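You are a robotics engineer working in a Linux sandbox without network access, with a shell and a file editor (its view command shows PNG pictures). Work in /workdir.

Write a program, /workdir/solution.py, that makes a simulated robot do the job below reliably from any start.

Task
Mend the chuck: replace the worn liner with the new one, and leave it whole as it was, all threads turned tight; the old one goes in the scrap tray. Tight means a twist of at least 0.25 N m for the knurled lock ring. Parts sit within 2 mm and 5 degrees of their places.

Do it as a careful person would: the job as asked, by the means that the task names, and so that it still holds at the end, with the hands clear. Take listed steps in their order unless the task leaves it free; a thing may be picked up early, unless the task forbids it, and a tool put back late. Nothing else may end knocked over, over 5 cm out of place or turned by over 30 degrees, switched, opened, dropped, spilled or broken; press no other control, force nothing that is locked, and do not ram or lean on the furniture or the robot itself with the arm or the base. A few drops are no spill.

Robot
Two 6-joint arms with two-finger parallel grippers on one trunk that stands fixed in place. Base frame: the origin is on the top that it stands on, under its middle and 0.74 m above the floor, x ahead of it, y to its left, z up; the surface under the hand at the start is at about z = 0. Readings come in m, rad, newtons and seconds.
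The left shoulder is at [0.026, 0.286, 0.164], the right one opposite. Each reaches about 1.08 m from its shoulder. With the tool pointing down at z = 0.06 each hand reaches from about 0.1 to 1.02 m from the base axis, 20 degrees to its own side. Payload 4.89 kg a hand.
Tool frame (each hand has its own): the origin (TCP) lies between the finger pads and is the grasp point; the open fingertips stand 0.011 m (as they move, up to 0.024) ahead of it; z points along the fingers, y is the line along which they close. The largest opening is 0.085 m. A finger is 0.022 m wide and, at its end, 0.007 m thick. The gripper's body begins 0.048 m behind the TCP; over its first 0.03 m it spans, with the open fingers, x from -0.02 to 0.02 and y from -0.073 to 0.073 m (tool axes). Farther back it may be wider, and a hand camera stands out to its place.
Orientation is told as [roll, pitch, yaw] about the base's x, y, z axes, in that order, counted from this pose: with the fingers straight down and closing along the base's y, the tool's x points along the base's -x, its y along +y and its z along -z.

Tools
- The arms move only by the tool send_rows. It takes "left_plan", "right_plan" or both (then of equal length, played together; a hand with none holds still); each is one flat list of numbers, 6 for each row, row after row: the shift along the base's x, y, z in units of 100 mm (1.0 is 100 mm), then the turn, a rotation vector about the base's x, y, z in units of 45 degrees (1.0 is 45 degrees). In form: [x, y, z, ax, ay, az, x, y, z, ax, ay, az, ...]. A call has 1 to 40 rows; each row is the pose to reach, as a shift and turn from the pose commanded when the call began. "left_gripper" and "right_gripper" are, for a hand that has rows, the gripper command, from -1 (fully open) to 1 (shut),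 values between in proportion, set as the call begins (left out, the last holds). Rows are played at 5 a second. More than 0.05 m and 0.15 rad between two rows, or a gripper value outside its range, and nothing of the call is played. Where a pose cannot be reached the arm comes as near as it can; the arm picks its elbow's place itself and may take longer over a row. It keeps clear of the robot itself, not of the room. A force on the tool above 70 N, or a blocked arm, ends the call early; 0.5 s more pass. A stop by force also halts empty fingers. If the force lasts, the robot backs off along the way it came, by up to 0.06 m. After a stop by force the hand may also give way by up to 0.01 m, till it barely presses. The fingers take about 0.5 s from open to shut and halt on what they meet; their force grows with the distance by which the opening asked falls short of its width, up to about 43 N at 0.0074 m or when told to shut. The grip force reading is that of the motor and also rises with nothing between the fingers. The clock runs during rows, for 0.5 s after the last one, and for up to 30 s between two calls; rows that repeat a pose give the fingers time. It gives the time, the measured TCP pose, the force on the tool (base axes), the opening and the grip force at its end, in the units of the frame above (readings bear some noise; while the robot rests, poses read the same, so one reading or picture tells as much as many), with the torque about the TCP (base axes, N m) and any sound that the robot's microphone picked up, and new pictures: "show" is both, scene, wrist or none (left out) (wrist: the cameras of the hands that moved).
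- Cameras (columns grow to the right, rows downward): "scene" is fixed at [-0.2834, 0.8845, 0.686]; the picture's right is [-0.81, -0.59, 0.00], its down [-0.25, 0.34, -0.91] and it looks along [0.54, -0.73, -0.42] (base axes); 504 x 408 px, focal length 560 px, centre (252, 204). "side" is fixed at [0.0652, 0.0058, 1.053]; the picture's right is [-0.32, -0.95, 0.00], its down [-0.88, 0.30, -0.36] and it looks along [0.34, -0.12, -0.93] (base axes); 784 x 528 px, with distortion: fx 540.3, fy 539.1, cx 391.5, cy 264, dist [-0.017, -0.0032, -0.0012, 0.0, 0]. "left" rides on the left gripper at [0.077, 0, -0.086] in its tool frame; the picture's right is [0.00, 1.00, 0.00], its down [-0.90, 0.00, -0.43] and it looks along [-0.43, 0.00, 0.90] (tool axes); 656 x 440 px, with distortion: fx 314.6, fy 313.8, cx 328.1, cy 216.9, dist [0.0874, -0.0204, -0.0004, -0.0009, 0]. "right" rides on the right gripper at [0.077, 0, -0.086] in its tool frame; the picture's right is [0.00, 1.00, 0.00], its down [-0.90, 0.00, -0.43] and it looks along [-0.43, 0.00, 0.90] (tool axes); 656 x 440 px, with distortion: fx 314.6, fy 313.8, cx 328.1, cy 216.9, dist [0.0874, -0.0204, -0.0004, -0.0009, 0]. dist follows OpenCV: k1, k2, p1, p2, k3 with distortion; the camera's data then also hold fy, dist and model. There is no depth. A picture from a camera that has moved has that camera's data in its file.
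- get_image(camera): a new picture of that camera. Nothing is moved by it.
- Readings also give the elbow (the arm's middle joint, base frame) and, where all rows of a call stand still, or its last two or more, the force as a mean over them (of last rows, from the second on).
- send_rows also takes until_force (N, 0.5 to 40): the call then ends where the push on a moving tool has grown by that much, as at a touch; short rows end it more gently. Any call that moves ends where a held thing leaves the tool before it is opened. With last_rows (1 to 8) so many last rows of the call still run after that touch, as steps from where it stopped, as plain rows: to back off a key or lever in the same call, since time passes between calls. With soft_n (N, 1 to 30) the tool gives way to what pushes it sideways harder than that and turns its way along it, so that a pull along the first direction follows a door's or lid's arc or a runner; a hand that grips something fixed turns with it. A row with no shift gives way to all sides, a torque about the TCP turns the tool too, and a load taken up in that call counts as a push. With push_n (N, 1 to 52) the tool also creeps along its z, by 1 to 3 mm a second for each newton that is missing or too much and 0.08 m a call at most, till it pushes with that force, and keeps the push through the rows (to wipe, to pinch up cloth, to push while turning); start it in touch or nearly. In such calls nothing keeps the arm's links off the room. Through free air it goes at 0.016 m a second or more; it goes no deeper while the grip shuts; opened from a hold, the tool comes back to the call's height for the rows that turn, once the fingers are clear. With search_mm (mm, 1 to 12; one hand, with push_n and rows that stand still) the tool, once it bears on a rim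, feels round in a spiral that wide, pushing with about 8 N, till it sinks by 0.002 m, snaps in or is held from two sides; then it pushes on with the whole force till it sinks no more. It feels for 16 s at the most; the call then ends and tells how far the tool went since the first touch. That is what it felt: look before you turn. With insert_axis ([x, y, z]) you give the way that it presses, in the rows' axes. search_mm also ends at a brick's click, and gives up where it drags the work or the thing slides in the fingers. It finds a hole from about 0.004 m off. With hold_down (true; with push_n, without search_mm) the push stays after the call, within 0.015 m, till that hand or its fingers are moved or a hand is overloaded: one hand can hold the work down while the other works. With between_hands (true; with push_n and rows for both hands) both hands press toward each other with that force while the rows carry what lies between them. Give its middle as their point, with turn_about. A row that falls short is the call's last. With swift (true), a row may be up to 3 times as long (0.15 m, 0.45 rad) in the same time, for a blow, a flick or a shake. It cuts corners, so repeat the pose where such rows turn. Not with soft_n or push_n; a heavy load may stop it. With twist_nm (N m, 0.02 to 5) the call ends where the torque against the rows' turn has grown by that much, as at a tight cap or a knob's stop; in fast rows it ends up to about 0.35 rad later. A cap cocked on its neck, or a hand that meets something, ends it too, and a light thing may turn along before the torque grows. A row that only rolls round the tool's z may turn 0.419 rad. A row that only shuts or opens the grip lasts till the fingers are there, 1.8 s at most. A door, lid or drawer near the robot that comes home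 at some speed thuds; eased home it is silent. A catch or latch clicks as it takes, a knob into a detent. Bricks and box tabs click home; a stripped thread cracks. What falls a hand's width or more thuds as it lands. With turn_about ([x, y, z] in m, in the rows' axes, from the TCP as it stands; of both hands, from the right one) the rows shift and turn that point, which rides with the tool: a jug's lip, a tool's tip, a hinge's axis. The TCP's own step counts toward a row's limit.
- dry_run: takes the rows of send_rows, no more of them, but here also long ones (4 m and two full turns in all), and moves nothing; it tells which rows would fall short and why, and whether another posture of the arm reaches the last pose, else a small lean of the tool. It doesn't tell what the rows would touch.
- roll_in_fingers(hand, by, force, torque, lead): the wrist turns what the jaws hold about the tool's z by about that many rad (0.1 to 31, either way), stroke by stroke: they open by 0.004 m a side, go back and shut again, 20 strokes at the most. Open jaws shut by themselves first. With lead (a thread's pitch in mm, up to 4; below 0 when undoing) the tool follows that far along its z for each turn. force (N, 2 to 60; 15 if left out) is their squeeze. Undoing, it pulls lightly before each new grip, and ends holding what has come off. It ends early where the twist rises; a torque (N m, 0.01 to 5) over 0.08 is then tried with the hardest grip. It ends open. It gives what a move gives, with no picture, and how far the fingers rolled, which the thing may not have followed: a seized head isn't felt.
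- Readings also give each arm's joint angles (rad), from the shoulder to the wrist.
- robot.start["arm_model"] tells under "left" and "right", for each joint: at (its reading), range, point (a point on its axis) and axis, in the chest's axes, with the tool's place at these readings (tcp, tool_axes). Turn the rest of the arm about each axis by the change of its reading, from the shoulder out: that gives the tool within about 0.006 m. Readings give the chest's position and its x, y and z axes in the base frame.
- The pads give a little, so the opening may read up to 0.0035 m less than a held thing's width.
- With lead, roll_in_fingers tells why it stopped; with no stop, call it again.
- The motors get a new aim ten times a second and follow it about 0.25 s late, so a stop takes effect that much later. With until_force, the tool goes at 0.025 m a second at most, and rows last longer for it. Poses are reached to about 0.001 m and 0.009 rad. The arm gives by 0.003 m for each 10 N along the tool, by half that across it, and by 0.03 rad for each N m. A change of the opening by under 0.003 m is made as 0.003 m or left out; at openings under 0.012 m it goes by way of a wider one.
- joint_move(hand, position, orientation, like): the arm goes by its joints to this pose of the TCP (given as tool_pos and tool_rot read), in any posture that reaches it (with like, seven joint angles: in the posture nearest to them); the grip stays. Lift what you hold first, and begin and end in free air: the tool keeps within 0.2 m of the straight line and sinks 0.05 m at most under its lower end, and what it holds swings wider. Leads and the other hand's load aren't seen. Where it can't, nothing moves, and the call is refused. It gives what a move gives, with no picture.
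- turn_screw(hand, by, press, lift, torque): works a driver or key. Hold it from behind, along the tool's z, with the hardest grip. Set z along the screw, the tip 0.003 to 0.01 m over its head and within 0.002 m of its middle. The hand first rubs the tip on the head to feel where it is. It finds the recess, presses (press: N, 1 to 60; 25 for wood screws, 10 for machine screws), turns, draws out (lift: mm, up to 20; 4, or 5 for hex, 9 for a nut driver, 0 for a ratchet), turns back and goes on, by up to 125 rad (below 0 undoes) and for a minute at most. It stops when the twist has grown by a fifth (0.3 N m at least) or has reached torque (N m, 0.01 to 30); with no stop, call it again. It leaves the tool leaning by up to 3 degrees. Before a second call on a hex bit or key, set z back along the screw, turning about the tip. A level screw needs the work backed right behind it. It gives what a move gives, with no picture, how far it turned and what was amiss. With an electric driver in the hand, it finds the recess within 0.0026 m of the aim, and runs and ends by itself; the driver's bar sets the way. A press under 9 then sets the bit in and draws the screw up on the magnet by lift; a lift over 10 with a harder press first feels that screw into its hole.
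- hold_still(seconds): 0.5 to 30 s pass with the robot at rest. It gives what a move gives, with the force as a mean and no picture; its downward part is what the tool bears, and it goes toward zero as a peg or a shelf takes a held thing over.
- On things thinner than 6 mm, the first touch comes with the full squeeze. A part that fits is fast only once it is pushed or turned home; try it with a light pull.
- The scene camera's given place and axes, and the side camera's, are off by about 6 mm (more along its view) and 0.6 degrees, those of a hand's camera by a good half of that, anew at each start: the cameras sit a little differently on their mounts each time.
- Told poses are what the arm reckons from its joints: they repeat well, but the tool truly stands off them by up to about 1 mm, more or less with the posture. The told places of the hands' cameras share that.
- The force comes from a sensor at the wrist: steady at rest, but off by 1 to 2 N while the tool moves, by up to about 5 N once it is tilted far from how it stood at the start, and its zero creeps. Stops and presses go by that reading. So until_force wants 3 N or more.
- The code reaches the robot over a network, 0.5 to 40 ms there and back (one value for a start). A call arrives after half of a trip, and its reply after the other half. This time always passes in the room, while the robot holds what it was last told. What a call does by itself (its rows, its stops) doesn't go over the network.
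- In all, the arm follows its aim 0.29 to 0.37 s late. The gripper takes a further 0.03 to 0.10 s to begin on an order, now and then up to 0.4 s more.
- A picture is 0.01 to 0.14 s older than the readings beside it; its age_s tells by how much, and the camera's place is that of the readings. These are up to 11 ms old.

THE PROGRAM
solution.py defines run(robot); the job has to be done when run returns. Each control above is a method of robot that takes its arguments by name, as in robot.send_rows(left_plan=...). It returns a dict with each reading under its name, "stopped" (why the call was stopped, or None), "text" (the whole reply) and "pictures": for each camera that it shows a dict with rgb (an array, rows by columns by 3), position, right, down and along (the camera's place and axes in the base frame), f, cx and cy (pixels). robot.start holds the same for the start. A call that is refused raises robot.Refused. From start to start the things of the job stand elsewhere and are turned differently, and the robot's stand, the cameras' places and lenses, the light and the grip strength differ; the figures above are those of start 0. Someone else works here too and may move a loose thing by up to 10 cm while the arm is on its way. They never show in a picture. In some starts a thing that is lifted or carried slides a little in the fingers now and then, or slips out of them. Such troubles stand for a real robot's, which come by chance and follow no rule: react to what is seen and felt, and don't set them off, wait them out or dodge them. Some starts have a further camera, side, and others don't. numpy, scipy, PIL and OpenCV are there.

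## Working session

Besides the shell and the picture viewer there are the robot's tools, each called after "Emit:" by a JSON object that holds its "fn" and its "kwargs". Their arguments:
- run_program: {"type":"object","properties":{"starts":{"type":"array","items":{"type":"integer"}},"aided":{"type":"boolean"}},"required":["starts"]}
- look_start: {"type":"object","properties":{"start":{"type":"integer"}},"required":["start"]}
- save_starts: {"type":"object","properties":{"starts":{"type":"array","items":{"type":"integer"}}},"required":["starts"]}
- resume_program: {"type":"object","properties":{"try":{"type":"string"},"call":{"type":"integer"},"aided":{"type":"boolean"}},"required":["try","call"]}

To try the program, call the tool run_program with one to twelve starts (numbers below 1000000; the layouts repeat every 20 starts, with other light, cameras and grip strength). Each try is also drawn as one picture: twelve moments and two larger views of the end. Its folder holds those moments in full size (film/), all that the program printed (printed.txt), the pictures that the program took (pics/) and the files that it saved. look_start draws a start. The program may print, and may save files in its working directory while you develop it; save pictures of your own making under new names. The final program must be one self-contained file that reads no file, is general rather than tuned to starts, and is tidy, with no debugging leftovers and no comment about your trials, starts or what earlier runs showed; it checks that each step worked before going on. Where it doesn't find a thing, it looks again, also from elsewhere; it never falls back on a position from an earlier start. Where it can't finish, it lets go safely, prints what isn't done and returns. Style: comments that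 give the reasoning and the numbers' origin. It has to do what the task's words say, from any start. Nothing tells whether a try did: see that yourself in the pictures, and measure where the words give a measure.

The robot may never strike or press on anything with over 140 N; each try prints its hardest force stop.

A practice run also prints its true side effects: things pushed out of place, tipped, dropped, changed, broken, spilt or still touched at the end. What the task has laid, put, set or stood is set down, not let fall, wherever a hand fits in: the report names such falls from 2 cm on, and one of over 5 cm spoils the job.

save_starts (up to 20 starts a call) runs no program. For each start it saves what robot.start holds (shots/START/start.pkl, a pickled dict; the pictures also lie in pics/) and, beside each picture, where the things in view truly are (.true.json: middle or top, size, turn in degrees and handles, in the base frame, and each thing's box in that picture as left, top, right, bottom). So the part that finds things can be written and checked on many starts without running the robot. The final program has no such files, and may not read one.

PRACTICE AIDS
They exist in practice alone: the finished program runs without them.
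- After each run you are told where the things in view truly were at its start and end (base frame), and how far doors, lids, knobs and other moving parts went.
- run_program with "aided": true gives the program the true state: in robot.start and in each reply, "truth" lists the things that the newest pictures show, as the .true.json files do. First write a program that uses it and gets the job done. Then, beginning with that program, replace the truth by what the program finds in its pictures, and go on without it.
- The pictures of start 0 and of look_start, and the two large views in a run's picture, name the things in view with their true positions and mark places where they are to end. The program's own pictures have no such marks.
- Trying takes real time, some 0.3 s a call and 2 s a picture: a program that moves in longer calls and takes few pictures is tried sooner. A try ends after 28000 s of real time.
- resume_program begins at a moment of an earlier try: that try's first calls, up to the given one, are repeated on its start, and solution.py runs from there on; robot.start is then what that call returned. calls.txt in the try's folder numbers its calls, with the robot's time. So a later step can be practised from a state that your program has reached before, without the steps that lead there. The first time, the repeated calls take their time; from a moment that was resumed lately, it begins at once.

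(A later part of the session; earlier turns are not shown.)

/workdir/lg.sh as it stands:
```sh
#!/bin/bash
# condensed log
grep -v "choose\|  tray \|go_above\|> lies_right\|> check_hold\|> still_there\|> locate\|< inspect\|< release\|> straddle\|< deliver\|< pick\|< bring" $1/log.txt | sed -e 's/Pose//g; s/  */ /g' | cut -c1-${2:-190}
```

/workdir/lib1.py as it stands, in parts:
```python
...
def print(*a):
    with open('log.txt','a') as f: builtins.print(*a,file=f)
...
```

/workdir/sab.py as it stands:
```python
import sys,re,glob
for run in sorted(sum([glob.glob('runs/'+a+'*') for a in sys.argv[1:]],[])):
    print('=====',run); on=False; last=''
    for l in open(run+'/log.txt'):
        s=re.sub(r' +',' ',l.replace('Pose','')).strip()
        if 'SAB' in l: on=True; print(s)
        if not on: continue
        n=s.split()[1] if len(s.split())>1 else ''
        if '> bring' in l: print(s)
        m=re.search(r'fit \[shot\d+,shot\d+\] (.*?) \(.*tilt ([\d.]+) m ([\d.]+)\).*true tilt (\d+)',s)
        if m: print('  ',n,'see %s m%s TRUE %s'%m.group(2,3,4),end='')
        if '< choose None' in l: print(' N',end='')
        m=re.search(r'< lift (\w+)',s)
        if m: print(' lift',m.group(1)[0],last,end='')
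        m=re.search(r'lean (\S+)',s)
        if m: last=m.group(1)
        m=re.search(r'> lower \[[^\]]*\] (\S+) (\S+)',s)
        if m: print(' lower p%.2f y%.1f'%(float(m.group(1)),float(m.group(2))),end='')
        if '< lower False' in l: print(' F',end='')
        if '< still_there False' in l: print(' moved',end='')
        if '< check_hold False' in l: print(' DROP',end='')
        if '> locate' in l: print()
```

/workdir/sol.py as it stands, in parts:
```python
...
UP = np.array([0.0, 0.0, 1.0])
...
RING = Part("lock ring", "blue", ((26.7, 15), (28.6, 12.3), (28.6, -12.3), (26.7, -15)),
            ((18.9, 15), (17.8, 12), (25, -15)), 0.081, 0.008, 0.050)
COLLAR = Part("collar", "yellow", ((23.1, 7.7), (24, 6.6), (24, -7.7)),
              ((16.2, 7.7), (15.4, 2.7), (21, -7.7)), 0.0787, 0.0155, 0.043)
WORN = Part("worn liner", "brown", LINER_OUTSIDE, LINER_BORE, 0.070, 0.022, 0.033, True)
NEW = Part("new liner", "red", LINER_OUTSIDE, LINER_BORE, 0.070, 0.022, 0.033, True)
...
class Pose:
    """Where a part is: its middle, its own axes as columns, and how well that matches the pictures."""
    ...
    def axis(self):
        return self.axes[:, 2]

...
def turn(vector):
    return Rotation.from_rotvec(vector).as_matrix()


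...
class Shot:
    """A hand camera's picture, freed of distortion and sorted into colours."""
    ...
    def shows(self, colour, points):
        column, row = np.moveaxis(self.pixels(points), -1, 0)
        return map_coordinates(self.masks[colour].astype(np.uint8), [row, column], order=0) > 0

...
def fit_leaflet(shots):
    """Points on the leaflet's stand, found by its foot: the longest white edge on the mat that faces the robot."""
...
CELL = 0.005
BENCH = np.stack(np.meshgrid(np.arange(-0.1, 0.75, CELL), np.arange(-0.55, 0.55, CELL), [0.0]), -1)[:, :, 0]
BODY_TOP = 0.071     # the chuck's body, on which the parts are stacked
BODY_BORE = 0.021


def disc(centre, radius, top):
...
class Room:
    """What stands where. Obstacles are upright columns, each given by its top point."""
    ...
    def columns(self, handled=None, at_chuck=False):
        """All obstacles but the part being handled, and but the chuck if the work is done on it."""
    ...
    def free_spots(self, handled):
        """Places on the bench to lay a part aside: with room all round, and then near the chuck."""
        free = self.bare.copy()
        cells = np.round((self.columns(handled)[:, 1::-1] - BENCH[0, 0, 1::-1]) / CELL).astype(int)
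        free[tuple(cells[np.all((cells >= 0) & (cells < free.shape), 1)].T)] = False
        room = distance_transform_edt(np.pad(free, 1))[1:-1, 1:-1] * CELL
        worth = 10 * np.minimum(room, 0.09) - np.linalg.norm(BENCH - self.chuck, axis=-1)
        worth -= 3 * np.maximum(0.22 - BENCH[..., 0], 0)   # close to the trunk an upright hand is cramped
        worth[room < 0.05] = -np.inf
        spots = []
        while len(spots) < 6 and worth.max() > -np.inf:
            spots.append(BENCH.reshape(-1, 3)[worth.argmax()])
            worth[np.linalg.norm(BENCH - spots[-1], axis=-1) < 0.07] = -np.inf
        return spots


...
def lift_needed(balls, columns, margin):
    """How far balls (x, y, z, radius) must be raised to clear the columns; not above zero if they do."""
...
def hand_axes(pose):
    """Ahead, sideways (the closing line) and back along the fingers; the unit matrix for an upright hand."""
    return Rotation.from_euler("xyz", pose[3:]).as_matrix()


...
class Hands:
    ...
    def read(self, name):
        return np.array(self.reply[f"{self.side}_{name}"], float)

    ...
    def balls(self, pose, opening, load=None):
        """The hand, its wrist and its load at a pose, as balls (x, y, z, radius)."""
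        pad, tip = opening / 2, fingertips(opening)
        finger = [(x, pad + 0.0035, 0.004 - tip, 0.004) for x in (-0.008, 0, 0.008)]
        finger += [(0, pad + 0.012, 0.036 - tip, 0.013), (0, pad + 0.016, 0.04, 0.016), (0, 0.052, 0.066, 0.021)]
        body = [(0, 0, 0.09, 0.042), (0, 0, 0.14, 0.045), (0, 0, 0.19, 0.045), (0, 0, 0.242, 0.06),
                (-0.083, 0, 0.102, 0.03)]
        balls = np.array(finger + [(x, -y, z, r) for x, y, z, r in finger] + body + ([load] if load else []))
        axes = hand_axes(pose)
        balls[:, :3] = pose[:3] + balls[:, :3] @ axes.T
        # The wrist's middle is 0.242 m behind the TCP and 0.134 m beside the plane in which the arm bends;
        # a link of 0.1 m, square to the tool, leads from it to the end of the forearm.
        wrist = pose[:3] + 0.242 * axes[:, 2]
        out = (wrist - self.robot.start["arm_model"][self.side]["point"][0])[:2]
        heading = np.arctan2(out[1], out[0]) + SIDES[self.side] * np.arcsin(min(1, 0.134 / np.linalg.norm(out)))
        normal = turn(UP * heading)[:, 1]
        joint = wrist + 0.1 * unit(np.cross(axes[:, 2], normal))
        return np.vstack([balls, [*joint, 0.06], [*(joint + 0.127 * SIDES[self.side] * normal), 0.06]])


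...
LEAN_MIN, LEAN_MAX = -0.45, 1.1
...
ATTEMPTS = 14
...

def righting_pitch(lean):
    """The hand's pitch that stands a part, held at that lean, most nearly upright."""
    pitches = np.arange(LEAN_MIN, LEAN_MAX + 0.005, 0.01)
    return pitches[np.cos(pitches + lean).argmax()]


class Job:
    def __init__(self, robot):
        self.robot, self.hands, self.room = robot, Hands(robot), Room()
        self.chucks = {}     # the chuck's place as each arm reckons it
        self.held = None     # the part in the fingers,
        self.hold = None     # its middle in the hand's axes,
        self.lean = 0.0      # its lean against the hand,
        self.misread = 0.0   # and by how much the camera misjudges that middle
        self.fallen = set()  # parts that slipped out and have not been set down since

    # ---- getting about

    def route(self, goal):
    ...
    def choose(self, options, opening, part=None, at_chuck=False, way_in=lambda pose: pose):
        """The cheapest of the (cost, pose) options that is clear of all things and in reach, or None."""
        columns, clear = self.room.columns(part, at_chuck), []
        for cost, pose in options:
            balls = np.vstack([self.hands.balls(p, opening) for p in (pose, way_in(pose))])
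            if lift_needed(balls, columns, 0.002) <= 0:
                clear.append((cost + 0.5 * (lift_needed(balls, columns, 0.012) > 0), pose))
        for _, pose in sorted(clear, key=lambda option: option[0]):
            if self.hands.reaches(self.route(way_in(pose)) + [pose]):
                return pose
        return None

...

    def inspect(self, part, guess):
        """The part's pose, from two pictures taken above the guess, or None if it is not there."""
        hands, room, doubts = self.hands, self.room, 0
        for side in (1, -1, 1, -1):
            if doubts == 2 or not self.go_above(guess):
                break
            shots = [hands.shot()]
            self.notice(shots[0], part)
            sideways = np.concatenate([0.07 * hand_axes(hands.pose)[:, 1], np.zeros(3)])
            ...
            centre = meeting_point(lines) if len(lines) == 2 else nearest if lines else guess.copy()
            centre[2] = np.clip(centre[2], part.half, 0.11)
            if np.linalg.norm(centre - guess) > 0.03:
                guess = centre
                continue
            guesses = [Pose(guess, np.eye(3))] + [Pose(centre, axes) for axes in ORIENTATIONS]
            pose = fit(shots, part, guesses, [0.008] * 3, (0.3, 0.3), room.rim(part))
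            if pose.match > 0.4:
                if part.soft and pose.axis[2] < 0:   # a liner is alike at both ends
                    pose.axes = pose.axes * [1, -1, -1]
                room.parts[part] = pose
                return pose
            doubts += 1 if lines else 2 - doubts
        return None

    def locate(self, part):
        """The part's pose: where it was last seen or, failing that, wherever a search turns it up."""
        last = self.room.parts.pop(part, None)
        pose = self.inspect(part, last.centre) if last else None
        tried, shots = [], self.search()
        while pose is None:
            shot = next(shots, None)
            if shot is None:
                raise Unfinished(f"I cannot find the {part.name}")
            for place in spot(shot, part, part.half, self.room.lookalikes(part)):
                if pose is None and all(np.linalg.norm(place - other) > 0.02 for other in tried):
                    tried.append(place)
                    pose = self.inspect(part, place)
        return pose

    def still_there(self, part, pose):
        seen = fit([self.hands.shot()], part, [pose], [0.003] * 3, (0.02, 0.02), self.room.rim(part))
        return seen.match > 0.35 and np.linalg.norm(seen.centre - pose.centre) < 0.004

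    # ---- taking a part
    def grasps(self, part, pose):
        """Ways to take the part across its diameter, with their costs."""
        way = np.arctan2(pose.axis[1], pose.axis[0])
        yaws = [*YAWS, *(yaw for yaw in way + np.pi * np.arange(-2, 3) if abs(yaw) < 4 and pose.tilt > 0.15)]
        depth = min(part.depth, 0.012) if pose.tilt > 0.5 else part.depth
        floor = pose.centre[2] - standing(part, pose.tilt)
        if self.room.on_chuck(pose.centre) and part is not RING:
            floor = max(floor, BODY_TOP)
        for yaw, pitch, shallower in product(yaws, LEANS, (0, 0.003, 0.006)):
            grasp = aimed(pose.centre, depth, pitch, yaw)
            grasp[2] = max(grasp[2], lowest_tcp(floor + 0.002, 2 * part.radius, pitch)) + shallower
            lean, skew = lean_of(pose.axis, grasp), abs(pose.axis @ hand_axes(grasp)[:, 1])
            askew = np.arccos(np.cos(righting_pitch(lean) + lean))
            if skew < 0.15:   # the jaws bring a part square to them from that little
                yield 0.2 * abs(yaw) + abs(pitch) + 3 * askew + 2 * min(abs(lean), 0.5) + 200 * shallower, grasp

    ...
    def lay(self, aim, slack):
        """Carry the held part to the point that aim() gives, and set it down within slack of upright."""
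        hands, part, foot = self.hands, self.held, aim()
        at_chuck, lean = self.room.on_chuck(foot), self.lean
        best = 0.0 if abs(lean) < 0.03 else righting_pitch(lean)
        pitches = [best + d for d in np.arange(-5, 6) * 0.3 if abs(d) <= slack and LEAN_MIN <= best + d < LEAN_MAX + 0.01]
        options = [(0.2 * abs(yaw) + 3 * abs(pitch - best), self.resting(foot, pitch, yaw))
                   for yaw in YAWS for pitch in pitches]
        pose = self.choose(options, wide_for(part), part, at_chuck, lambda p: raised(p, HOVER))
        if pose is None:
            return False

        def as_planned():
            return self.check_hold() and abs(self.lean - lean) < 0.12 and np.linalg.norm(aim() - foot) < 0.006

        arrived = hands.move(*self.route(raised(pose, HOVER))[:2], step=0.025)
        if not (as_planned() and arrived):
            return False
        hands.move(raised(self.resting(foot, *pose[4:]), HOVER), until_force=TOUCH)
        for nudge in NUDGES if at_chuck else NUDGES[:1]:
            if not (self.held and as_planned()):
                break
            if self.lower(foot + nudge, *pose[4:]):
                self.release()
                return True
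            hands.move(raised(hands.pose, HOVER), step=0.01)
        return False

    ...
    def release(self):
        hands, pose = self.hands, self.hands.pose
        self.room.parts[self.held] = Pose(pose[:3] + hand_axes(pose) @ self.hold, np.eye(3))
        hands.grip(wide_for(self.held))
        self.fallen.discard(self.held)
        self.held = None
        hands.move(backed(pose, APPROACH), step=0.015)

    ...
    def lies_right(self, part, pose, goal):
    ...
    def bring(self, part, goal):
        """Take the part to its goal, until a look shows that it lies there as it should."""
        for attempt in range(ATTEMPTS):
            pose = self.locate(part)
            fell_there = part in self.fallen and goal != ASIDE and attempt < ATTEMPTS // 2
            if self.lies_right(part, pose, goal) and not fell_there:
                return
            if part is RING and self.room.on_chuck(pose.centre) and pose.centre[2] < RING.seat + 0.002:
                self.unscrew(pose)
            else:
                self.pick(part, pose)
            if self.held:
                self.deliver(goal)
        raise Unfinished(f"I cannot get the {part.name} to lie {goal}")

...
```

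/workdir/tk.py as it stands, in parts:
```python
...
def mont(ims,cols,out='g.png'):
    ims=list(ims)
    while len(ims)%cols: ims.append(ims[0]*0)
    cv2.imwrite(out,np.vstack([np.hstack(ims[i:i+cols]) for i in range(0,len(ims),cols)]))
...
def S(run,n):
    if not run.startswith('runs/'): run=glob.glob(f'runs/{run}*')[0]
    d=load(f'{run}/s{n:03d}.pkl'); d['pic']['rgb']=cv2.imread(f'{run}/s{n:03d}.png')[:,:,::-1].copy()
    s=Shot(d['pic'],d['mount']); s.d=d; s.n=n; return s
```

```bash
cd /workdir; python sab.py 061_start24 061_start28 061_start29 061_start31| cut -c1-200; ./lg.sh runs/061_start26 190 | awk -F'#' '{split($2,a," "); if (a[1]>=383 && a[1]<=440) print}' | grep -v " dry "
```

```text
===== runs/061_start24
291.2 #138 SABOTAGE collar
291.2 #138 > bring collar aside

   #145 see 179.0 m0.90 TRUE 0 lift T -2.692 lower p1.10 y0.8
   #173 see 90.7 m0.90 TRUE 90 lift T -1.116 lower p1.10 y0.8
   #200 see 2.8 m0.92 TRUE 180368.6 #200 SABOTAGE lock ring
368.6 #200 > bring lock ring aside

   #207 see 179.6 m0.94 TRUE 0 lift T -2.569 lower p1.10 y1.2
   #234 see 90.2 m0.91 TRUE 90 lift T -0.917 lower p0.92 y-1.2
   #261 see 179.6 m0.94 TRUE 0 lift T -2.625 lower p1.10 y1.2
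   #288 see 90.2 m0.91 TRUE 90 lift T -0.911 lower p0.91 y-1.2
   #313 see 179.7 m0.93 TRUE 0 lift T -2.625 lower p1.10 y1.2
   #338 see 90.2 m0.92 TRUE 90 lift T -0.902 lower p0.90 y-1.2
   #363 see 179.6 m0.94 TRUE 0 lift T -2.629 lower p1.10 y1.2
   #390 see 90.2 m0.91 TRUE 90 lift T -0.909 lower p0.91 y-1.2
   #415 see 179.7 m0.93 TRUE 0 lift T -2.626 lower p1.10 y1.2
   #441 see 90.2 m0.91 TRUE 90 lift T -0.907 lower p0.91 y-1.2
   #468 see 179.7 m0.94 TRUE 0 lift T -2.630 lower p1.10 y1.2
   #494 see 90.2 m0.91 TRUE 90 lift T -0.901 lower p0.90 y-1.2
   #521 see 179.7 m0.94 TRUE 0 lift T -2.615 lower p1.10 y1.2
   #548 see 90.2 m0.90 TRUE 90 lift T -0.891 lower p0.89 y-1.2866.0 #569 SAB FAILED I cannot get the lock ring to lie aside
866.0 #569 SABOTAGE liner

   #577 see 0.6 m0.96 TRUE 0 DROP lift F -0.304893.1 #615 SABOTAGE over
893.1 #615 > bring new liner on the chuck

   #622 see 0.5 m0.97 TRUE 0 lift T -0.312 lower p0.31 y0.0
   #673 see 1.0 m0.95 TRUE 0 lift T -0.008 lower p0.00 y0.0
   #701 see 3.1 m0.78 TRUE 0961.2 #701 > bring collar on the chuck

   #707 see 177.1 m0.93 TRUE 180 lift T -2.692 lower p1.10 y0.8
   #733 see 91.3 m0.91 TRUE 90 lift T -1.052 lower p1.05 y0.4
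   #760 see 1.1 m0.89 TRUE 0 lift T 0.002 lower p0.00 y0.0
   #787 see 2.0 m0.88 TRUE 01065.7 #787 > bring lock ring on the chuck

   #794 see 0.4 m0.93 TRUE 0 lift T -0.002 lower p0.00 y0.0
   #819 see 1.0 m0.78 TRUE 0
   #836 see 2.1 m0.83 TRUE 0
   #880 see 1.3 m0.84 TRUE 0
1328.3 #884 > bring worn liner in the scrap tray

   #890 see 2.2 m0.82 TRUE 0===== runs/061_start28
291.4 #141 SABOTAGE collar
291.4 #141 > bring collar aside

   #148 see 178.7 m0.88 TRUE 0 lift T -2.698 lower p1.10 y2.0
   #175 see 90.0 m0.86 TRUE 90 lift T -1.114 lower p1.10 y2.0
   #203 see 3.2 m0.84 TRUE 180372.1 #203 SABOTAGE lock ring
372.1 #203 > bring lock ring aside

   #212 see 179.6 m0.93 TRUE 0 lift T -2.567 lower p1.10 y0.8
   #243 see 89.8 m0.95 TRUE 90 lift T -1.080 lower p1.08 y0.4
   #270 see 1.7 m0.86 TRUE 180457.1 #270 SABOTAGE liner

   #277 see 1.1 m0.95 TRUE 0 lift T -0.015 lower p1.10 y0.8 F lower p1.10 y0.4 F lower p1.10 y1.6513.5 #310 SABOTAGE over
513.5 #310 > bring new liner on the chuck

   #316 see 0.9 m0.95 TRUE 0 lift T -0.008 lower p0.00 y0.0
   #343 see 2.8 m0.75 TRUE 0549.6 #343 > bring collar on the chuck

   #350 see 177.2 m0.90 TRUE 180 lift T -2.690 lower p1.10 y0.4
   #383 see 88.8 m0.85 TRUE 90 lift T 1.122 lower p-0.45 y0.0
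   #428 see 177.2 m0.91 TRUE 180 lift T -2.694 lower p1.10 y2.0
   #456 see 89.1 m0.84 TRUE 90 lift T -1.184 lower p1.10 y2.0
   #484 see 0.8 m0.89 TRUE 0 lift T -0.008 lower p0.00 y0.0
   #511 see 2.5 m0.83 TRUE 0738.7 #511 > bring lock ring on the chuck

   #520 see 178.1 m0.85 TRUE 180 lift T -2.666 lower p1.10 y0.4
   #548 see 89.5 m0.85 TRUE 90 lift T -1.068 lower p1.07 y-2.8
   #591 see 177.9 m0.80 TRUE 180 lift T -2.666 lower p1.10 y0.4
   #617 see 89.6 m0.81 TRUE 90 lift T -1.063 lower p1.06 y-2.8
   #651 see 178.3 m0.87 TRUE 180 lift T -2.660 lower p1.10 y0.4
   #679 see 89.5 m0.86 TRUE 90 lift T -0.981 lower p0.98 y-0.8
   #707 see 178.2 m0.85 TRUE 180 lift T -2.666 lower p1.10 y0.4
   #735 see 89.6 m0.84 TRUE 90 lift T -1.074 lower p1.07 y-2.8
 lift T -2.687 lower p1.10 y0.4
   #797 see 89.8 m0.85 TRUE 90 lift T -0.993 lower p0.99 y-0.8
   #824 see 178.2 m0.85 TRUE 180 lift T -2.670 lower p1.10 y0.4
   #852 see 89.8 m0.85 TRUE 90 lift T -1.004 lower p1.00 y0.4
   #877 see 178.3 m0.84 TRUE 180 lift T -2.660 lower p1.10 y0.4
   #905 see 89.8 m0.87 TRUE 90 lift T -1.072 lower p1.07 y0.4===== runs/061_start29
306.1 #144 SABOTAGE collar
306.1 #144 > bring collar aside

   #153 see 178.7 m0.89 TRUE 0 lift T -2.685 lower p1.10 y1.2
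   #180 see 89.9 m0.87 TRUE 90 lift T -0.859 lower p0.55 y0.0
   #208 see 179.0 m0.87 TRUE 0 lift T -2.689 lower p1.10 y1.2
   #233 see 90.1 m0.85 TRUE 90 lift T -0.864 DROP
   #258 see 3.7 m0.91 TRUE 180470.0 #258 SABOTAGE lock ring
470.0 #258 > bring lock ring aside

   #265 see 179.4 m0.94 TRUE 0 lift T -2.566 lower p1.10 y-1.2
   #292 see 90.2 m0.92 TRUE 90 moved
   #306 see 90.1 m0.92 TRUE 90 moved
   #320 see 90.1 m0.91 TRUE 90 moved
   #334 see 90.3 m0.93 TRUE 90 moved
   #348 see 90.0 m0.91 TRUE 90 moved
   #362 see 89.7 m0.91 TRUE 90 moved
   #376 see 90.1 m0.92 TRUE 90 moved
   #390 see 90.3 m0.91 TRUE 90 moved
   #404 see 90.1 m0.91 TRUE 90 moved
   #418 see 90.5 m0.91 TRUE 90 moved
   #432 see 90.0 m0.91 TRUE 90 moved
   #446 see 90.1 m0.91 TRUE 90 moved
   #460 see 90.3 m0.92 TRUE 90 moved738.5 #468 SAB FAILED I cannot get the lock ring to lie aside
738.5 #468 SABOTAGE liner

   #474 see 1.1 m0.95 TRUE 0 lift T -0.007 lower p1.10 y-1.2775.4 #495 SABOTAGE over
775.4 #495 > bring new liner on the chuck

 N   #526 see 0.0 m0.00 TRUE 90   #535 see 90.2 m0.98 TRUE 90 lift T -1.562 lower p1.10 y-1.6
   #568 see 0.9 m0.95 TRUE 0 lift T -0.016 lower p0.00 y0.0
   #598 see 17.7 m0.90 TRUE 18 lift T -0.030 lower p0.03 y0.0
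   #623 see 4.4 m0.75 TRUE 0898.2 #623 > bring collar on the chuck

   #629 see 176.7 m0.94 TRUE 180 lift T -2.693 lower p1.10 y1.2
   #656 see 90.5 m0.86 TRUE 90 lift T -1.075 lower p0.95 y-1.6
   #692 see 177.2 m0.89 TRUE 180 lift T -2.699 lower p1.10 y1.2
   #719 see 90.6 m0.85 TRUE 90 moved
   #733 see 90.5 m0.85 TRUE 90 lift T -1.011 lower p1.01 y-2.4
   #766 see 176.6 m0.90 TRUE 180 lift T -2.691 lower p1.10 y1.2
   #794 see 90.6 m0.85 TRUE 90 lift T -1.018 lower p1.02 y-2.4
   #827 see 176.7 m0.94 TRUE 180 lift T -2.696 lower p1.10 y1.2
   #854 see 90.6 m0.84 TRUE 90 lift T -1.010 lower p1.01 y-2.4
   #885 see 176.6 m0.93 TRUE 180 lift T -2.699 lower p1.10 y1.2
   #913 see 90.7 m0.83 TRUE 90 lift T -1.014 lower p1.01 y1.2
   #940 see 176.9 m0.94 TRUE 180 lift T -2.691 DROP
   #960 see 176.7 m0.91 TRUE 180 lift T -2.696 DROP
   #986 see 176.3 m0.92 TRUE 180 lift T -2.695 DROP===== runs/061_start31
298.2 #140 SABOTAGE collar
298.2 #140 > bring collar aside

   #147 see 179.1 m0.89 TRUE 0 moved
   #167 see 178.7 m0.89 TRUE 0 lift T -2.697 lower p1.10 y0.0
   #194 see 90.9 m0.84 TRUE 90 lift T -1.253 lower p1.10 y0.0
   #223 see 2.8 m0.92 TRUE 180411.8 #223 SABOTAGE lock ring
411.8 #223 > bring lock ring aside

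   #230 see 179.6 m0.89 TRUE 0 lift T -2.558 lower p1.10 y0.0
   #264 see 89.7 m0.85 TRUE 90 lift T -0.904 lower p0.60 y0.4
   #305 see 179.7 m0.90 TRUE 0 lift T -2.564 lower p1.10 y0.0
   #349 see 90.3 m0.87 TRUE 90 lift T -1.879 lower p1.10 y0.0
   #393 see 1.9 m0.85 TRUE 180576.4 #393 SABOTAGE liner

 N   #402 see 0.9 m0.97 TRUE 0 lift T -0.304 lower p1.10 y0.4 F lower p1.10 y0.0622.7 #454 SABOTAGE over
622.7 #454 > bring new liner on the chuck

   #460 see 0.5 m0.94 TRUE 0 lift T -0.303 lower p0.30 y0.0
   #518 see 0.7 m0.93 TRUE 0 lift T -0.309 lower p0.31 y0.0
   #575 see 1.1 m0.91 TRUE 0 lift T -0.307 lower p0.31 y0.0
   #631 see 0.4 m0.93 TRUE 0 lift T -0.304 lower p0.30 y0.0
   #688 see 0.5 m0.94 TRUE 0 lift T -0.303 lower p0.30 y0.0
   #746 see 0.4 m0.92 TRUE 0 lift T -0.308 lower p0.31 y0.0
   #804 see 0.6 m0.93 TRUE 0 lift T -0.310 lower p0.31 y0.0
   #861 see 0.9 m0.93 TRUE 0 lift T -0.308 lower p0.31 y0.0
   #916 see 0.8 m0.91 TRUE 0 lift T -0.308 lower p0.31 y0.0
   #973 see 0.7 m0.92 TRUE 0 lift T -0.309 lower p0.31 y0.0
   #1030 see 1.0 m0.95 TRUE 0 lift T -0.313 lower p0.31 y0.0
   #1086 see 1.0 m0.93 TRUE 0 lift T -0.310 lower p0.31 y0.0
   #1141 see 1.1 m0.93 TRUE 0 lift T -0.309 lower p0.31 y0.0
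   #1195 see 0.6 m0.93 TRUE 0 lift T -0.307 lower p0.31 y0.0
 571.6 #383 fit [shot97,shot98] collar ([0.3069 0.2781 0.0068] tilt 176.9 m 0.90) line 0.90 cover 0.88 ERR [-1.1 0.1 -1.2] true tilt 180
 571.6 #383 < locate ([0.3069 0.2781 0.0068] tilt 176.9 m 0.90) 
 571.6 #383 < lies_right False 
 571.6 #383 > pick collar ([0.3069 0.2781 0.0068] tilt 176.9 m 0.90)
 578.9 #391 fit [shot99] collar ([0.3069 0.2779 0.0075] tilt 179.0 m 0.80) line 0.80 cover 0.92 ERR [-1.1 -0.1 -0.5] true tilt 180
 578.9 #391 < still_there True 
 581.9 #392 move left [ 0.3033 0.2744 0.0241 0. -0.45 0.8 ] -> [ 0.3034 0.2735 0.0247 0. -0.445 0.806 ] F [ 1.1 -0.4 -0.2] True 
 581.9 #393 fit [shot100] collar ([0.3079 0.2787 0.0066] tilt 178.8 m 0.73) line 0.73 cover 0.93 ERR [-0.1 0.7 -1.4] true tilt 180
 581.9 #393 < still_there True 
 583.5 #394 > lift collar ([0.3069 0.2781 0.0068] tilt 176.9 m 0.90)
 585.6 #395 move left [ 0.3032 0.2743 0.0547 -0.001 -0.447 0.808 ] -> [ 0.3031 0.2741 0.0549 0. -0.445 0.808 ] F [ 1.6 -0.3 -1.6] True 
 585.6 #396 fit [shot101] collar ([0.3074 0.2791 0.0366] tilt 179.2 m 0.70) line 0.70 cover 0.93 ERR [ 0.4 1.1 -1.4] true tilt 180
 585.6 #396 < check_hold True hold [-0.0019 0.0004 -0.0193] lean -2.684 mis 0.0
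 585.6 #396 < lift True 
 585.6 #396 > deliver on the chuck
 585.6 #396 > lay _ 0.3
 590.0 #399 fit [shot102] collar ([0.2999 0.2545 0.0822] tilt 91.7 m 0.68) line 0.68 cover 0.95 ERR [-2.1 -0.5 0.2] true tilt 92
 590.0 #399 < check_hold True hold [-0.0026 0.0003 -0.0197] lean -2.697 mis 0.0
 592.4 #400 move left [0.3174 0.262 0.0608 0. 1.1 0.4 ] -> [0.3167 0.2616 0.0605 0.007 1.098 0.407 ] F [-1. 0.4 0.6] True 
 592.4 #401 fit [shot103] collar ([0.2997 0.2546 0.054 ] tilt 91.5 m 0.72) line 0.72 cover 0.94 ERR [-1.3 -0.4 0. ] true tilt 92
 592.4 #401 < check_hold True hold [-0.0026 0.0001 -0.0194] lean -2.696 mis 0.0
 592.4 #401 > lower [0.3 0.255 0. ] 1.1000000000000014 0.4
 598.3 #405 move left [0.3171 0.262 0.0256 0. 1.1 0.4 ] -> [ 0.3167 0.2618 0.0304 -0.009 1.098 0.394 ] F [-1. 0.6 1.6] False stopped in row 2 (left hand): the force on the tool changed by as
 598.3 #406 fit [shot104] collar ([0.2989 0.2548 0.0236] tilt 91.2 m 0.67) line 0.67 cover 0.96 ERR [-2.1 -0.2 -0.4] true tilt 91
 598.3 #406 < check_hold True hold [-0.0027 0.0005 -0.0201] lean -2.690 mis 0.0
 598.3 #406 < lower True 
 598.3 #406 > release
 601.9 #408 < lay True 
 601.9 #408 > inspect collar [0.2989 0.2548 0.0236]
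 607.6 #414 fit [shot105,shot106] collar ([0.3014 0.2562 0.0234] tilt 88.8 m 0.88) line 0.88 cover 0.91 ERR [ 0.4 0.2 -0.6] true tilt 90
 607.6 #414 < locate ([0.3014 0.2562 0.0234] tilt 88.8 m 0.88) 
 607.6 #414 < lies_right False 
 607.6 #414 > pick collar ([0.3014 0.2562 0.0234] tilt 88.8 m 0.88)
 616.4 #418 fit [shot107] collar ([0.3015 0.2563 0.0244] tilt 87.8 m 0.52) line 0.52 cover 0.80 ERR [0.5 0.3 0.4] true tilt 90
 616.4 #418 < still_there True 
 619.1 #419 move left [ 0.3062 0.2582 0.0342 0. -0.45 -2.7424] -> [ 0.3061 0.2583 0.035 -0.002 -0.445 -2.742 ] F [-0.1 0.6 1.2] True 
 619.1 #420 fit [shot108] collar ([0.3018 0.2566 0.0249] tilt 87.0 m 0.62) line 0.62 cover 0.77 ERR [0.8 0.6 0.9] true tilt 90
 619.1 #420 < still_there True 
 620.8 #421 > lift collar ([0.3014 0.2562 0.0234] tilt 88.8 m 0.88)
 622.8 #422 move left [ 0.3061 0.2584 0.065 -0.002 -0.445 -2.742 ] -> [ 0.3058 0.2578 0.0644 -0.004 -0.445 -2.74 ] F [-0.1 0.6 -0.1] True 
 622.8 #423 fit [shot109] collar ([0.3004 0.2563 0.0539] tilt 85.2 m 0.63) line 0.63 cover 0.79 ERR [-0.6 1.3 0.9] true tilt 90
 622.8 #423 < check_hold True hold [ 0.0005 -0.0006 -0.0119] lean -1.042 mis 0.0
 622.8 #423 < lift True 
 622.8 #423 > deliver on the chuck
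 622.8 #423 > lay _ 0.3
 629.9 #426 fit [shot110] collar ([0.2992 0.2556 0.0827] tilt 5.9 m 0.67) line 0.67 cover 0.92 ERR [-0.8 -0.4 0.7] true tilt 175
 629.9 #426 < check_hold True hold [-0.0007 0.0003 -0.0128] lean -0.937 mis 0.0
 632.8 #427 move left [0.3106 0.2592 0.0504 0. 1.04 0.4 ] -> [0.3101 0.2587 0.0511 0. 1.04 0.401 ] F [-0.5 0.7 0.2] True 
 632.8 #428 fit [shot111] collar ([0.2991 0.2545 0.0448] tilt 6.0 m 0.68) line 0.68 cover 0.92 ERR [-0.9 -0.5 0.8] true tilt 175
 632.8 #428 < check_hold True hold [-0.0005 0.0004 -0.0133] lean -0.935 mis 0.0
 632.8 #428 > lower [0.3 0.255 0. ] 1.0400000000000014 0.4
 637.7 #431 move left [0.311 0.2592 0.0154 0. 1.04 0.4 ] -> [0.311 0.2601 0.0203 0. 1.04 0.401 ] F [-1. 0.4 1.9] False stopped in row 2 (left hand): the force on the tool changed by as much 
 637.7 #432 fit [shot112] collar ([0.3003 0.2556 0.0144] tilt 5.6 m 0.66) line 0.66 cover 0.92 ERR [-0.7 -0.4 0.4] true tilt 175
 637.7 #432 < check_hold True hold [-0.0008 0. -0.013 ] lean -0.942 mis 0.0
 637.7 #432 < lower True 
 637.7 #432 > release
 641.3 #434 < lay True 
 641.3 #434 > inspect collar [0.3003 0.2556 0.0144]
 646.9 #440 fit [shot113,shot114] collar ([0.3001 0.2557 0.007 ] tilt 176.8 m 0.90) line 0.90 cover 0.87 ERR [-0.9 -0.3 -1. ] true tilt 180
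 646.9 #440 < locate ([0.3001 0.2557 0.007 ] tilt 176.8 m 0.90) 
 646.9 #440 < lies_right False 
 646.9 #440 > pick collar ([0.3001 0.2557 0.007 ] tilt 176.8 m 0.90)
```

```bash
cd /workdir; for r in 21 29 26 24; do echo == $r; grep -h "check_hold False" -B7 runs/061_start$r/log.txt | grep "move\|check_hold False" | grep -v "> " | sed 's/  */ /g' | cut -c1-215;  grep -h "check_hold False" -B7 runs/061_start$r/log.txt | grep " move " | sed 's/  */ /g' | cut -c1-200; done;  ./lg.sh runs/061_start29 190 | awk -F'#' '{split($2,a," "); if (a[1]>=292 && a[1]<=306) print}' | grep -v " dry "
```

```text
== 21
 429.1 #259 < check_hold False hold [ 0.0002 -0.0003 -0.0098] lean -1.077 mis 0.0
 680.4 #579 < check_hold False hold [-0.0026 -0.0001 -0.012 ] lean 1.129 mis 0.0
 708.5 #610 < check_hold False hold [-0.0017 -0.0005 -0.0187] lean -2.693 mis 0.0
 837.4 #753 < check_hold False hold [-0.0013 -0.0003 -0.014 ] lean 1.115 mis 0.0
1076.0 #1024 < check_hold False hold [-0.0007 0.0004 -0.0286] lean -0.856 mis 0.0
1101.7 #1044 < check_hold False hold [-0.0022 -0.0003 -0.019 ] lean -2.698 mis 0.0
 426.6 #257 move left [0.3658 0.2613 0.0797 0. 1.08 0.8 ] -> [ 0.3634 0.2612 0.0798 -0.009 0.817 0.785 ] F [-1.8 -0.7 0.1] False stopped in row 12 (left hand): the held thing left the tool; the comman
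 678.0 #577 move left [ 0.2379 0.218 0.063 0. -0.45 0.8 ] -> [ 0.2367 0.2177 0.0636 0.005 -0.454 0.803 ] F [ 0. -0.9 0.1] False stopped in row 2 (left hand): the held thing left the tool; the commande
 706.0 #608 move left [0.2574 0.2205 0.0888 0. 1.1 0. ] -> [0.2578 0.2201 0.0881 0.007 1.098 0.005 ] F [-2.3 -0.5 2.3] False stopped in row 16 (left hand): the held thing left the tool; the commanded 
 834.9 #751 move left [ 0.2363 0.2167 0.084 0. -0.45 0.8 ] -> [ 0.2363 0.2164 0.0846 0.005 -0.447 0.799 ] F [-0.3 0.2 0.2] False stopped in row 12 (left hand): the held thing left the tool; the comman
1073.5 #1022 move left [0.2622 0.2196 0.0986 0. 0.86 0. ] -> [ 0.2548 0.2192 0.0983 0. 0.091 -1.834 ] F [-0.7 -0.4 0.8] False stopped in row 14 (left hand): the held thing left the tool; the commanded
1099.2 #1042 move left [0.258 0.2203 0.089 0. 1.1 0. ] -> [0.2585 0.2202 0.0887 0.005 1.1 0.005 ] F [-2.2 -0.6 2.7] False stopped in row 16 (left hand): the held thing left the tool; the commanded pos
== 29
 242.5 #91 < check_hold False hold [ 0. 0.0005 -0.0167] lean -0.001 mis 0.0
 461.9 #246 < check_hold False hold [ 0.003 -0. -0.0159] lean -0.864 mis 0.0
1325.1 #954 < check_hold False hold [-0.0022 0.0011 -0.0181] lean -2.691 mis 0.0
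1350.0 #974 < check_hold False hold [-0.002 0.0006 -0.0179] lean -2.696 mis 0.0
1382.0 #1003 < check_hold False hold [-0.0016 -0.0001 -0.0183] lean -2.695 mis 0.0
 239.8 #89 move left [0.36 0.2545 0.1437 0. 0. 0. ] -> [ 0.3598 0.254 0.1437 -0.002 -0.005 0. ] F [-0.7 0.2 0. ] False stopped in row 9 (left hand): the held thing left the tool; the commanded pose is
 459.2 #244 move left [0.3636 0.2644 0.0862 0. 0.86 1.2 ] -> [0.3636 0.2631 0.0864 0.002 0.431 0.176 ] F [-1. -0.3 -1. ] False stopped in row 20 (left hand): the held thing left the tool; the commande
1322.4 #952 move left [0.3672 0.2705 0.0881 0. 1.1 1.2 ] -> [ 0.3583 0.2548 0.0874 0.002 -0.26 0.497 ] F [-0.8 -1. -1. ] False stopped in row 4 (left hand): the held thing left the tool; the commanded
1347.3 #972 move left [0.3667 0.2705 0.0879 0. 1.1 1.2 ] -> [0.3668 0.2693 0.0873 0.002 1.035 1.171 ] F [-0.2 -0.9 -1.2] False stopped in row 16 (left hand): the held thing left the tool; the commande
1379.3 #1001 move left [0.366 0.2709 0.1024 0. 1.1 1.2 ] -> [ 0.3485 0.2438 0.1021 0.009 0.164 -0.487 ] F [-0.8 0. -1.5] False stopped in row 13 (left hand): the held thing left the tool; the commande
== 26
 665.2 #456 < check_hold False hold [-0.0017 0.0004 -0.0183] lean -2.689 mis 0.0
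 662.6 #454 move left [0.3159 0.2613 0.0883 0. 1.1 0.4 ] -> [ 0.2986 0.2527 0.0875 0.002 -0.248 0.747 ] F [ 0.8 0.4 -0.3] False stopped in row 4 (left hand): the held thing left the tool; the commande
== 24
 890.5 #613 < check_hold False hold [-0.0001 -0. -0.0254] lean -0.304 mis [ 0.0008 -0. -0.0014]
 886.5 #609 move left [ 0.2132 0.2482 0.0629 0. 0.3 -0.002 ] -> [ 0.213 0.2484 0.0444 0. 0.3 -0.002 ] F [ 0.3 -1.7 -0.8] False stopped in row 1 (left hand): the held thing left the tool; the commanded
 887.9 #611 move left [ 0.2132 0.2482 0.0629 0. 0.3 -0.002 ] -> [ 0.213 0.2482 0.0603 0. 0.296 -0.001 ] F [ 0.5 -1.5 -0.4] False stopped in row 1 (left hand): the held thing left the tool; the command
 514.8 #292 fit [shot85,shot86] lock ring ([0.229 0.0709 0.0277] tilt 90.2 m 0.92) line 0.92 cover 0.96 ERR [-0. -0.1 -0.3] true tilt 90
 514.8 #292 < locate ([0.229 0.0709 0.0277] tilt 90.2 m 0.92) 
 514.8 #292 < lies_right False 
 514.8 #292 > pick lock ring ([0.229 0.0709 0.0277] tilt 90.2 m 0.92)
 521.1 #296 fit [shot87] lock ring ([0.2292 0.0697 0.0273] tilt 89.5 m 0.79) line 0.79 cover 0.88 ERR [ 0.2 -1.3 -0.7] true tilt 90
 521.1 #296 < still_there True 
 524.0 #297 move left [ 0.2277 0.0742 0.0349 0. -0.45 -1.2 ] -> [ 0.227 0.0748 0.0344 0.002 -0.447 -1.199 ] F [-0.8 0.1 0.8] True 
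 524.0 #298 fit [shot88] lock ring ([0.2275 0.0744 0.03 ] tilt 88.0 m 0.44) line 0.81 cover 0.32 ERR [-1.5 3.4 2. ] true tilt 90
 524.0 #298 < still_there False 
 526.8 #300 > inspect lock ring [0.229 0.0709 0.0277]
 532.4 #306 fit [shot89,shot90] lock ring ([0.229 0.0713 0.0276] tilt 90.1 m 0.92) line 0.92 cover 0.96 ERR [-0. 0.3 -0.4] true tilt 90
 532.4 #306 < locate ([0.229 0.0713 0.0276] tilt 90.1 m 0.92) 
 532.4 #306 < lies_right False 
 532.4 #306 > pick lock ring ([0.229 0.0713 0.0276] tilt 90.1 m 0.92)
```

```bash
cd /workdir; python - <<'E'
p='/workdir/src/d_job.py'; s=open(p).read()
def rep(a,b):
    global s
    assert s.count(a)==1,a
    s=s.replace(a,b)
rep('''def righting_pitch(lean):
    """The hand's pitch that stands a part, held at that lean, most nearly upright."""
    pitches = np.arange(LEAN_MIN, LEAN_MAX + 0.005, 0.01)
    return pitches[np.cos(pitches + lean).argmax()]
''','''def righting(part, lean):
    """The hand's pitch that stands a part, held at that lean, most nearly upright, and the tilt that remains."""
    if part is WORN or abs(lean) < 0.03:   # scrap may lie any way up
        return 0.0, 0.0
    pitches = np.arange(LEAN_MIN, LEAN_MAX + 0.005, 0.01)
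    tilts = np.arccos(np.cos(pitches + lean))
    return pitches[tilts.argmin()], tilts.min()
''')
rep('''            askew = np.arccos(np.cos(righting_pitch(lean) + lean))
''','''            askew = righting(part, lean)[1]
''')
rep('''        best = 0.0 if abs(lean) < 0.03 else righting_pitch(lean)
''','''        best = righting(part, lean)[0]
''')
rep('''        self.fallen = set()  # parts that slipped out and have not been set down since
''','''        self.fallen = set()  # parts that slipped out and have not been set down since
        self.whim = 0.0      # how far chance may overrule the costs, so as not to repeat what has failed
        self.dice = np.random.default_rng(0)
''')
rep('''                clear.append((cost + 0.5 * (lift_needed(balls, columns, 0.012) > 0), pose))
''','''                cramped = lift_needed(balls, columns, 0.012) > 0
                clear.append((cost + 0.5 * cramped + self.whim * self.dice.random(), pose))
''')
rep('''    def inspect(self, part, guess):''','''    def inspect(self, part, guess, axis=UP):''')
rep('''                if part.soft and pose.axis[2] < 0:   # a liner is alike at both ends
''','''                # A liner is alike at both ends. So is any part that is seen from above lying on its side,
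                # so that it is taken to face the way it was last known to.
                if pose.axis[2] < 0 if part.soft else abs(pose.axis[2]) < 0.3 and pose.axis @ axis < -0.5:
''')
rep('self.inspect(part, last.centre) if last','self.inspect(part, last.centre, last.axis) if last')
rep('''np.linalg.norm(seen.centre - pose.centre) < 0.004
''','''np.linalg.norm(seen.centre - pose.centre) < 0.004 * (1 + np.sin(pose.tilt))
''')
rep('''        self.room.parts[self.held] = Pose(pose[:3] + hand_axes(pose) @ self.hold, np.eye(3))
''','''        axes = hand_axes(pose)
        self.room.parts[self.held] = Pose(pose[:3] + axes @ self.hold, axes @ turn([0, self.lean, 0]))
''')
rep('''        for attempt in range(ATTEMPTS):
            pose = self.locate(part)
''','''        for attempt in range(ATTEMPTS):
            self.whim = np.interp(attempt, (2, 7), (0, 1))
            pose = self.locate(part)
''')
rep('''            if self.lies_right(part, pose, goal) and not fell_there:
                return
''','''            if self.lies_right(part, pose, goal) and not fell_there:
                self.whim = 0.0
                return
''')
open(p,'w').write(s)

p='/workdir/src/c_plan.py'; s=open(p).read()
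rep('''        worth -= 3 * np.maximum(0.22 - BENCH[..., 0], 0)   # close to the trunk an upright hand is cramped
        worth[room < 0.05] = -np.inf
''','''        # Within 0.25 m of its shoulder an arm cannot hold the hand upright, and beside the trunk it is cramped.
        from_shoulder = np.hypot(BENCH[..., 0] - SHOULDER[0], abs(BENCH[..., 1]) - SHOULDER[1])
        worth -= 3 * np.maximum(0.22 - BENCH[..., 0], 0) + 3 * np.maximum(0.31 - from_shoulder, 0)
        worth[(room < 0.05) | (from_shoulder < 0.26)] = -np.inf
''')
rep('BODY_BORE = 0.021\n','BODY_BORE = 0.021\nSHOULDER = (0.026, 0.286)\n')
open(p,'w').write(s)
E
./mk.sh; export OMP_NUM_THREADS=1; cat > e12.py <<'E'
import sys; sys.path.insert(0,'/workdir')
import tk, sol, glob, numpy as np, cv2, re
from sol import *
ims=[]
for run in ['061_start21','061_start24','061_start26','061_start28','061_start29','061_start31','055_start5','055_start3','055_start16','055_start17','055_start2','008_start13','008_start19','008_start7']:
    try: ss=[tk.S(run,n) for n in (1,2,3,8,9,10)]
    except Exception as e: print(run,e); continue
    ss=[Shot(s.d['pic'],s.d['mount']) for s in ss]; tr={}
    for n in range(1,11): tr.update({q['name']:q for q in tk.S(run,n).d['truth'] if 'centre' in q})
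    r=Room(); r.chuck=np.array(tr['knurled lock ring']['centre'])*[1,1,0]; r.leaflet=fit_leaflet(ss)
    for s in ss: r.bare|=s.shows('mat',BENCH)
    t=tr['scrap tray']; r.tray=Pose(np.array(t['centre'])*[1,1,0],turn(UP*np.radians(t['yaw']))); r.parts[NEW]=Pose(np.array(tr['new liner']['centre']),np.eye(3))
    out=[]
    for P in (RING,COLLAR,WORN):
        sp=r.free_spots(P); out.append((len(sp),np.round(sp[0][:2],2).tolist() if sp else None))
        if sp: r.parts[P]=Pose(sp[0]+UP*.01,np.eye(3))
    print(run,r.chuck[:2],out)
    im=cv2.cvtColor((r.bare*120).astype(np.uint8),cv2.COLOR_GRAY2BGR); c=np.round((r.columns()[:,:2]-BENCH[0,0,:2])/CELL).astype(int)
    for x,y in c: cv2.circle(im,(int(x),int(y)),0,(0,255,255))
    ims.append(cv2.resize(im,None,fx=2,fy=2,interpolation=0))
tk.mont(ims,6)
E
python e12.py
```

```text
061_start21 [0.36 0.1 ] [(6, [0.36, 0.25]), (6, [0.37, -0.09]), (6, [0.46, 0.33])]
061_start24 [0.36 0.1 ] [(6, [0.36, 0.25]), (6, [0.22, 0.07]), (6, [0.47, 0.31])]
061_start26 [0.36 0.1 ] [(6, [0.34, -0.05]), (6, [0.22, -0.06]), (6, [0.39, -0.16])]
061_start28 [0.31 0.05] [(6, [0.33, 0.2]), (6, [0.43, 0.27]), (6, [0.25, -0.1])]
061_start29 [0.36 0.1 ] [(6, [0.23, 0.05]), (6, [0.36, 0.26]), (6, [0.28, -0.06])]
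061_start31 [0.21 0.1 ] [(6, [0.34, 0.3]), (6, [0.46, 0.29]), (6, [0.31, 0.42])]
055_start5 [0.21 0.  ] [(6, [0.27, 0.15]), (6, [0.35, -0.25]), (6, [0.47, -0.27])]
055_start3 [0.36 0.1 ] [(6, [0.36, 0.25]), (6, [0.22, 0.05]), (6, [0.44, 0.34])]
055_start16 [0.36 0.1 ] [(6, [0.5, 0.13]), (6, [0.36, 0.25]), (6, [0.22, 0.05])]
055_start17 [0.26 0.05] [(6, [0.32, -0.09]), (6, [0.33, 0.36]), (6, [0.39, -0.25])]
055_start2 [ 0.31 -0.05] [(6, [0.35, 0.11]), (6, [0.44, 0.04]), (6, [0.46, 0.16])]
008_start13 list index out of range
008_start19 [Errno 2] No such file or directory: 'runs/008_start19/s001.pkl'
008_start7 [Errno 2] No such file or directory: 'runs/008_start7/s001.pkl'
```

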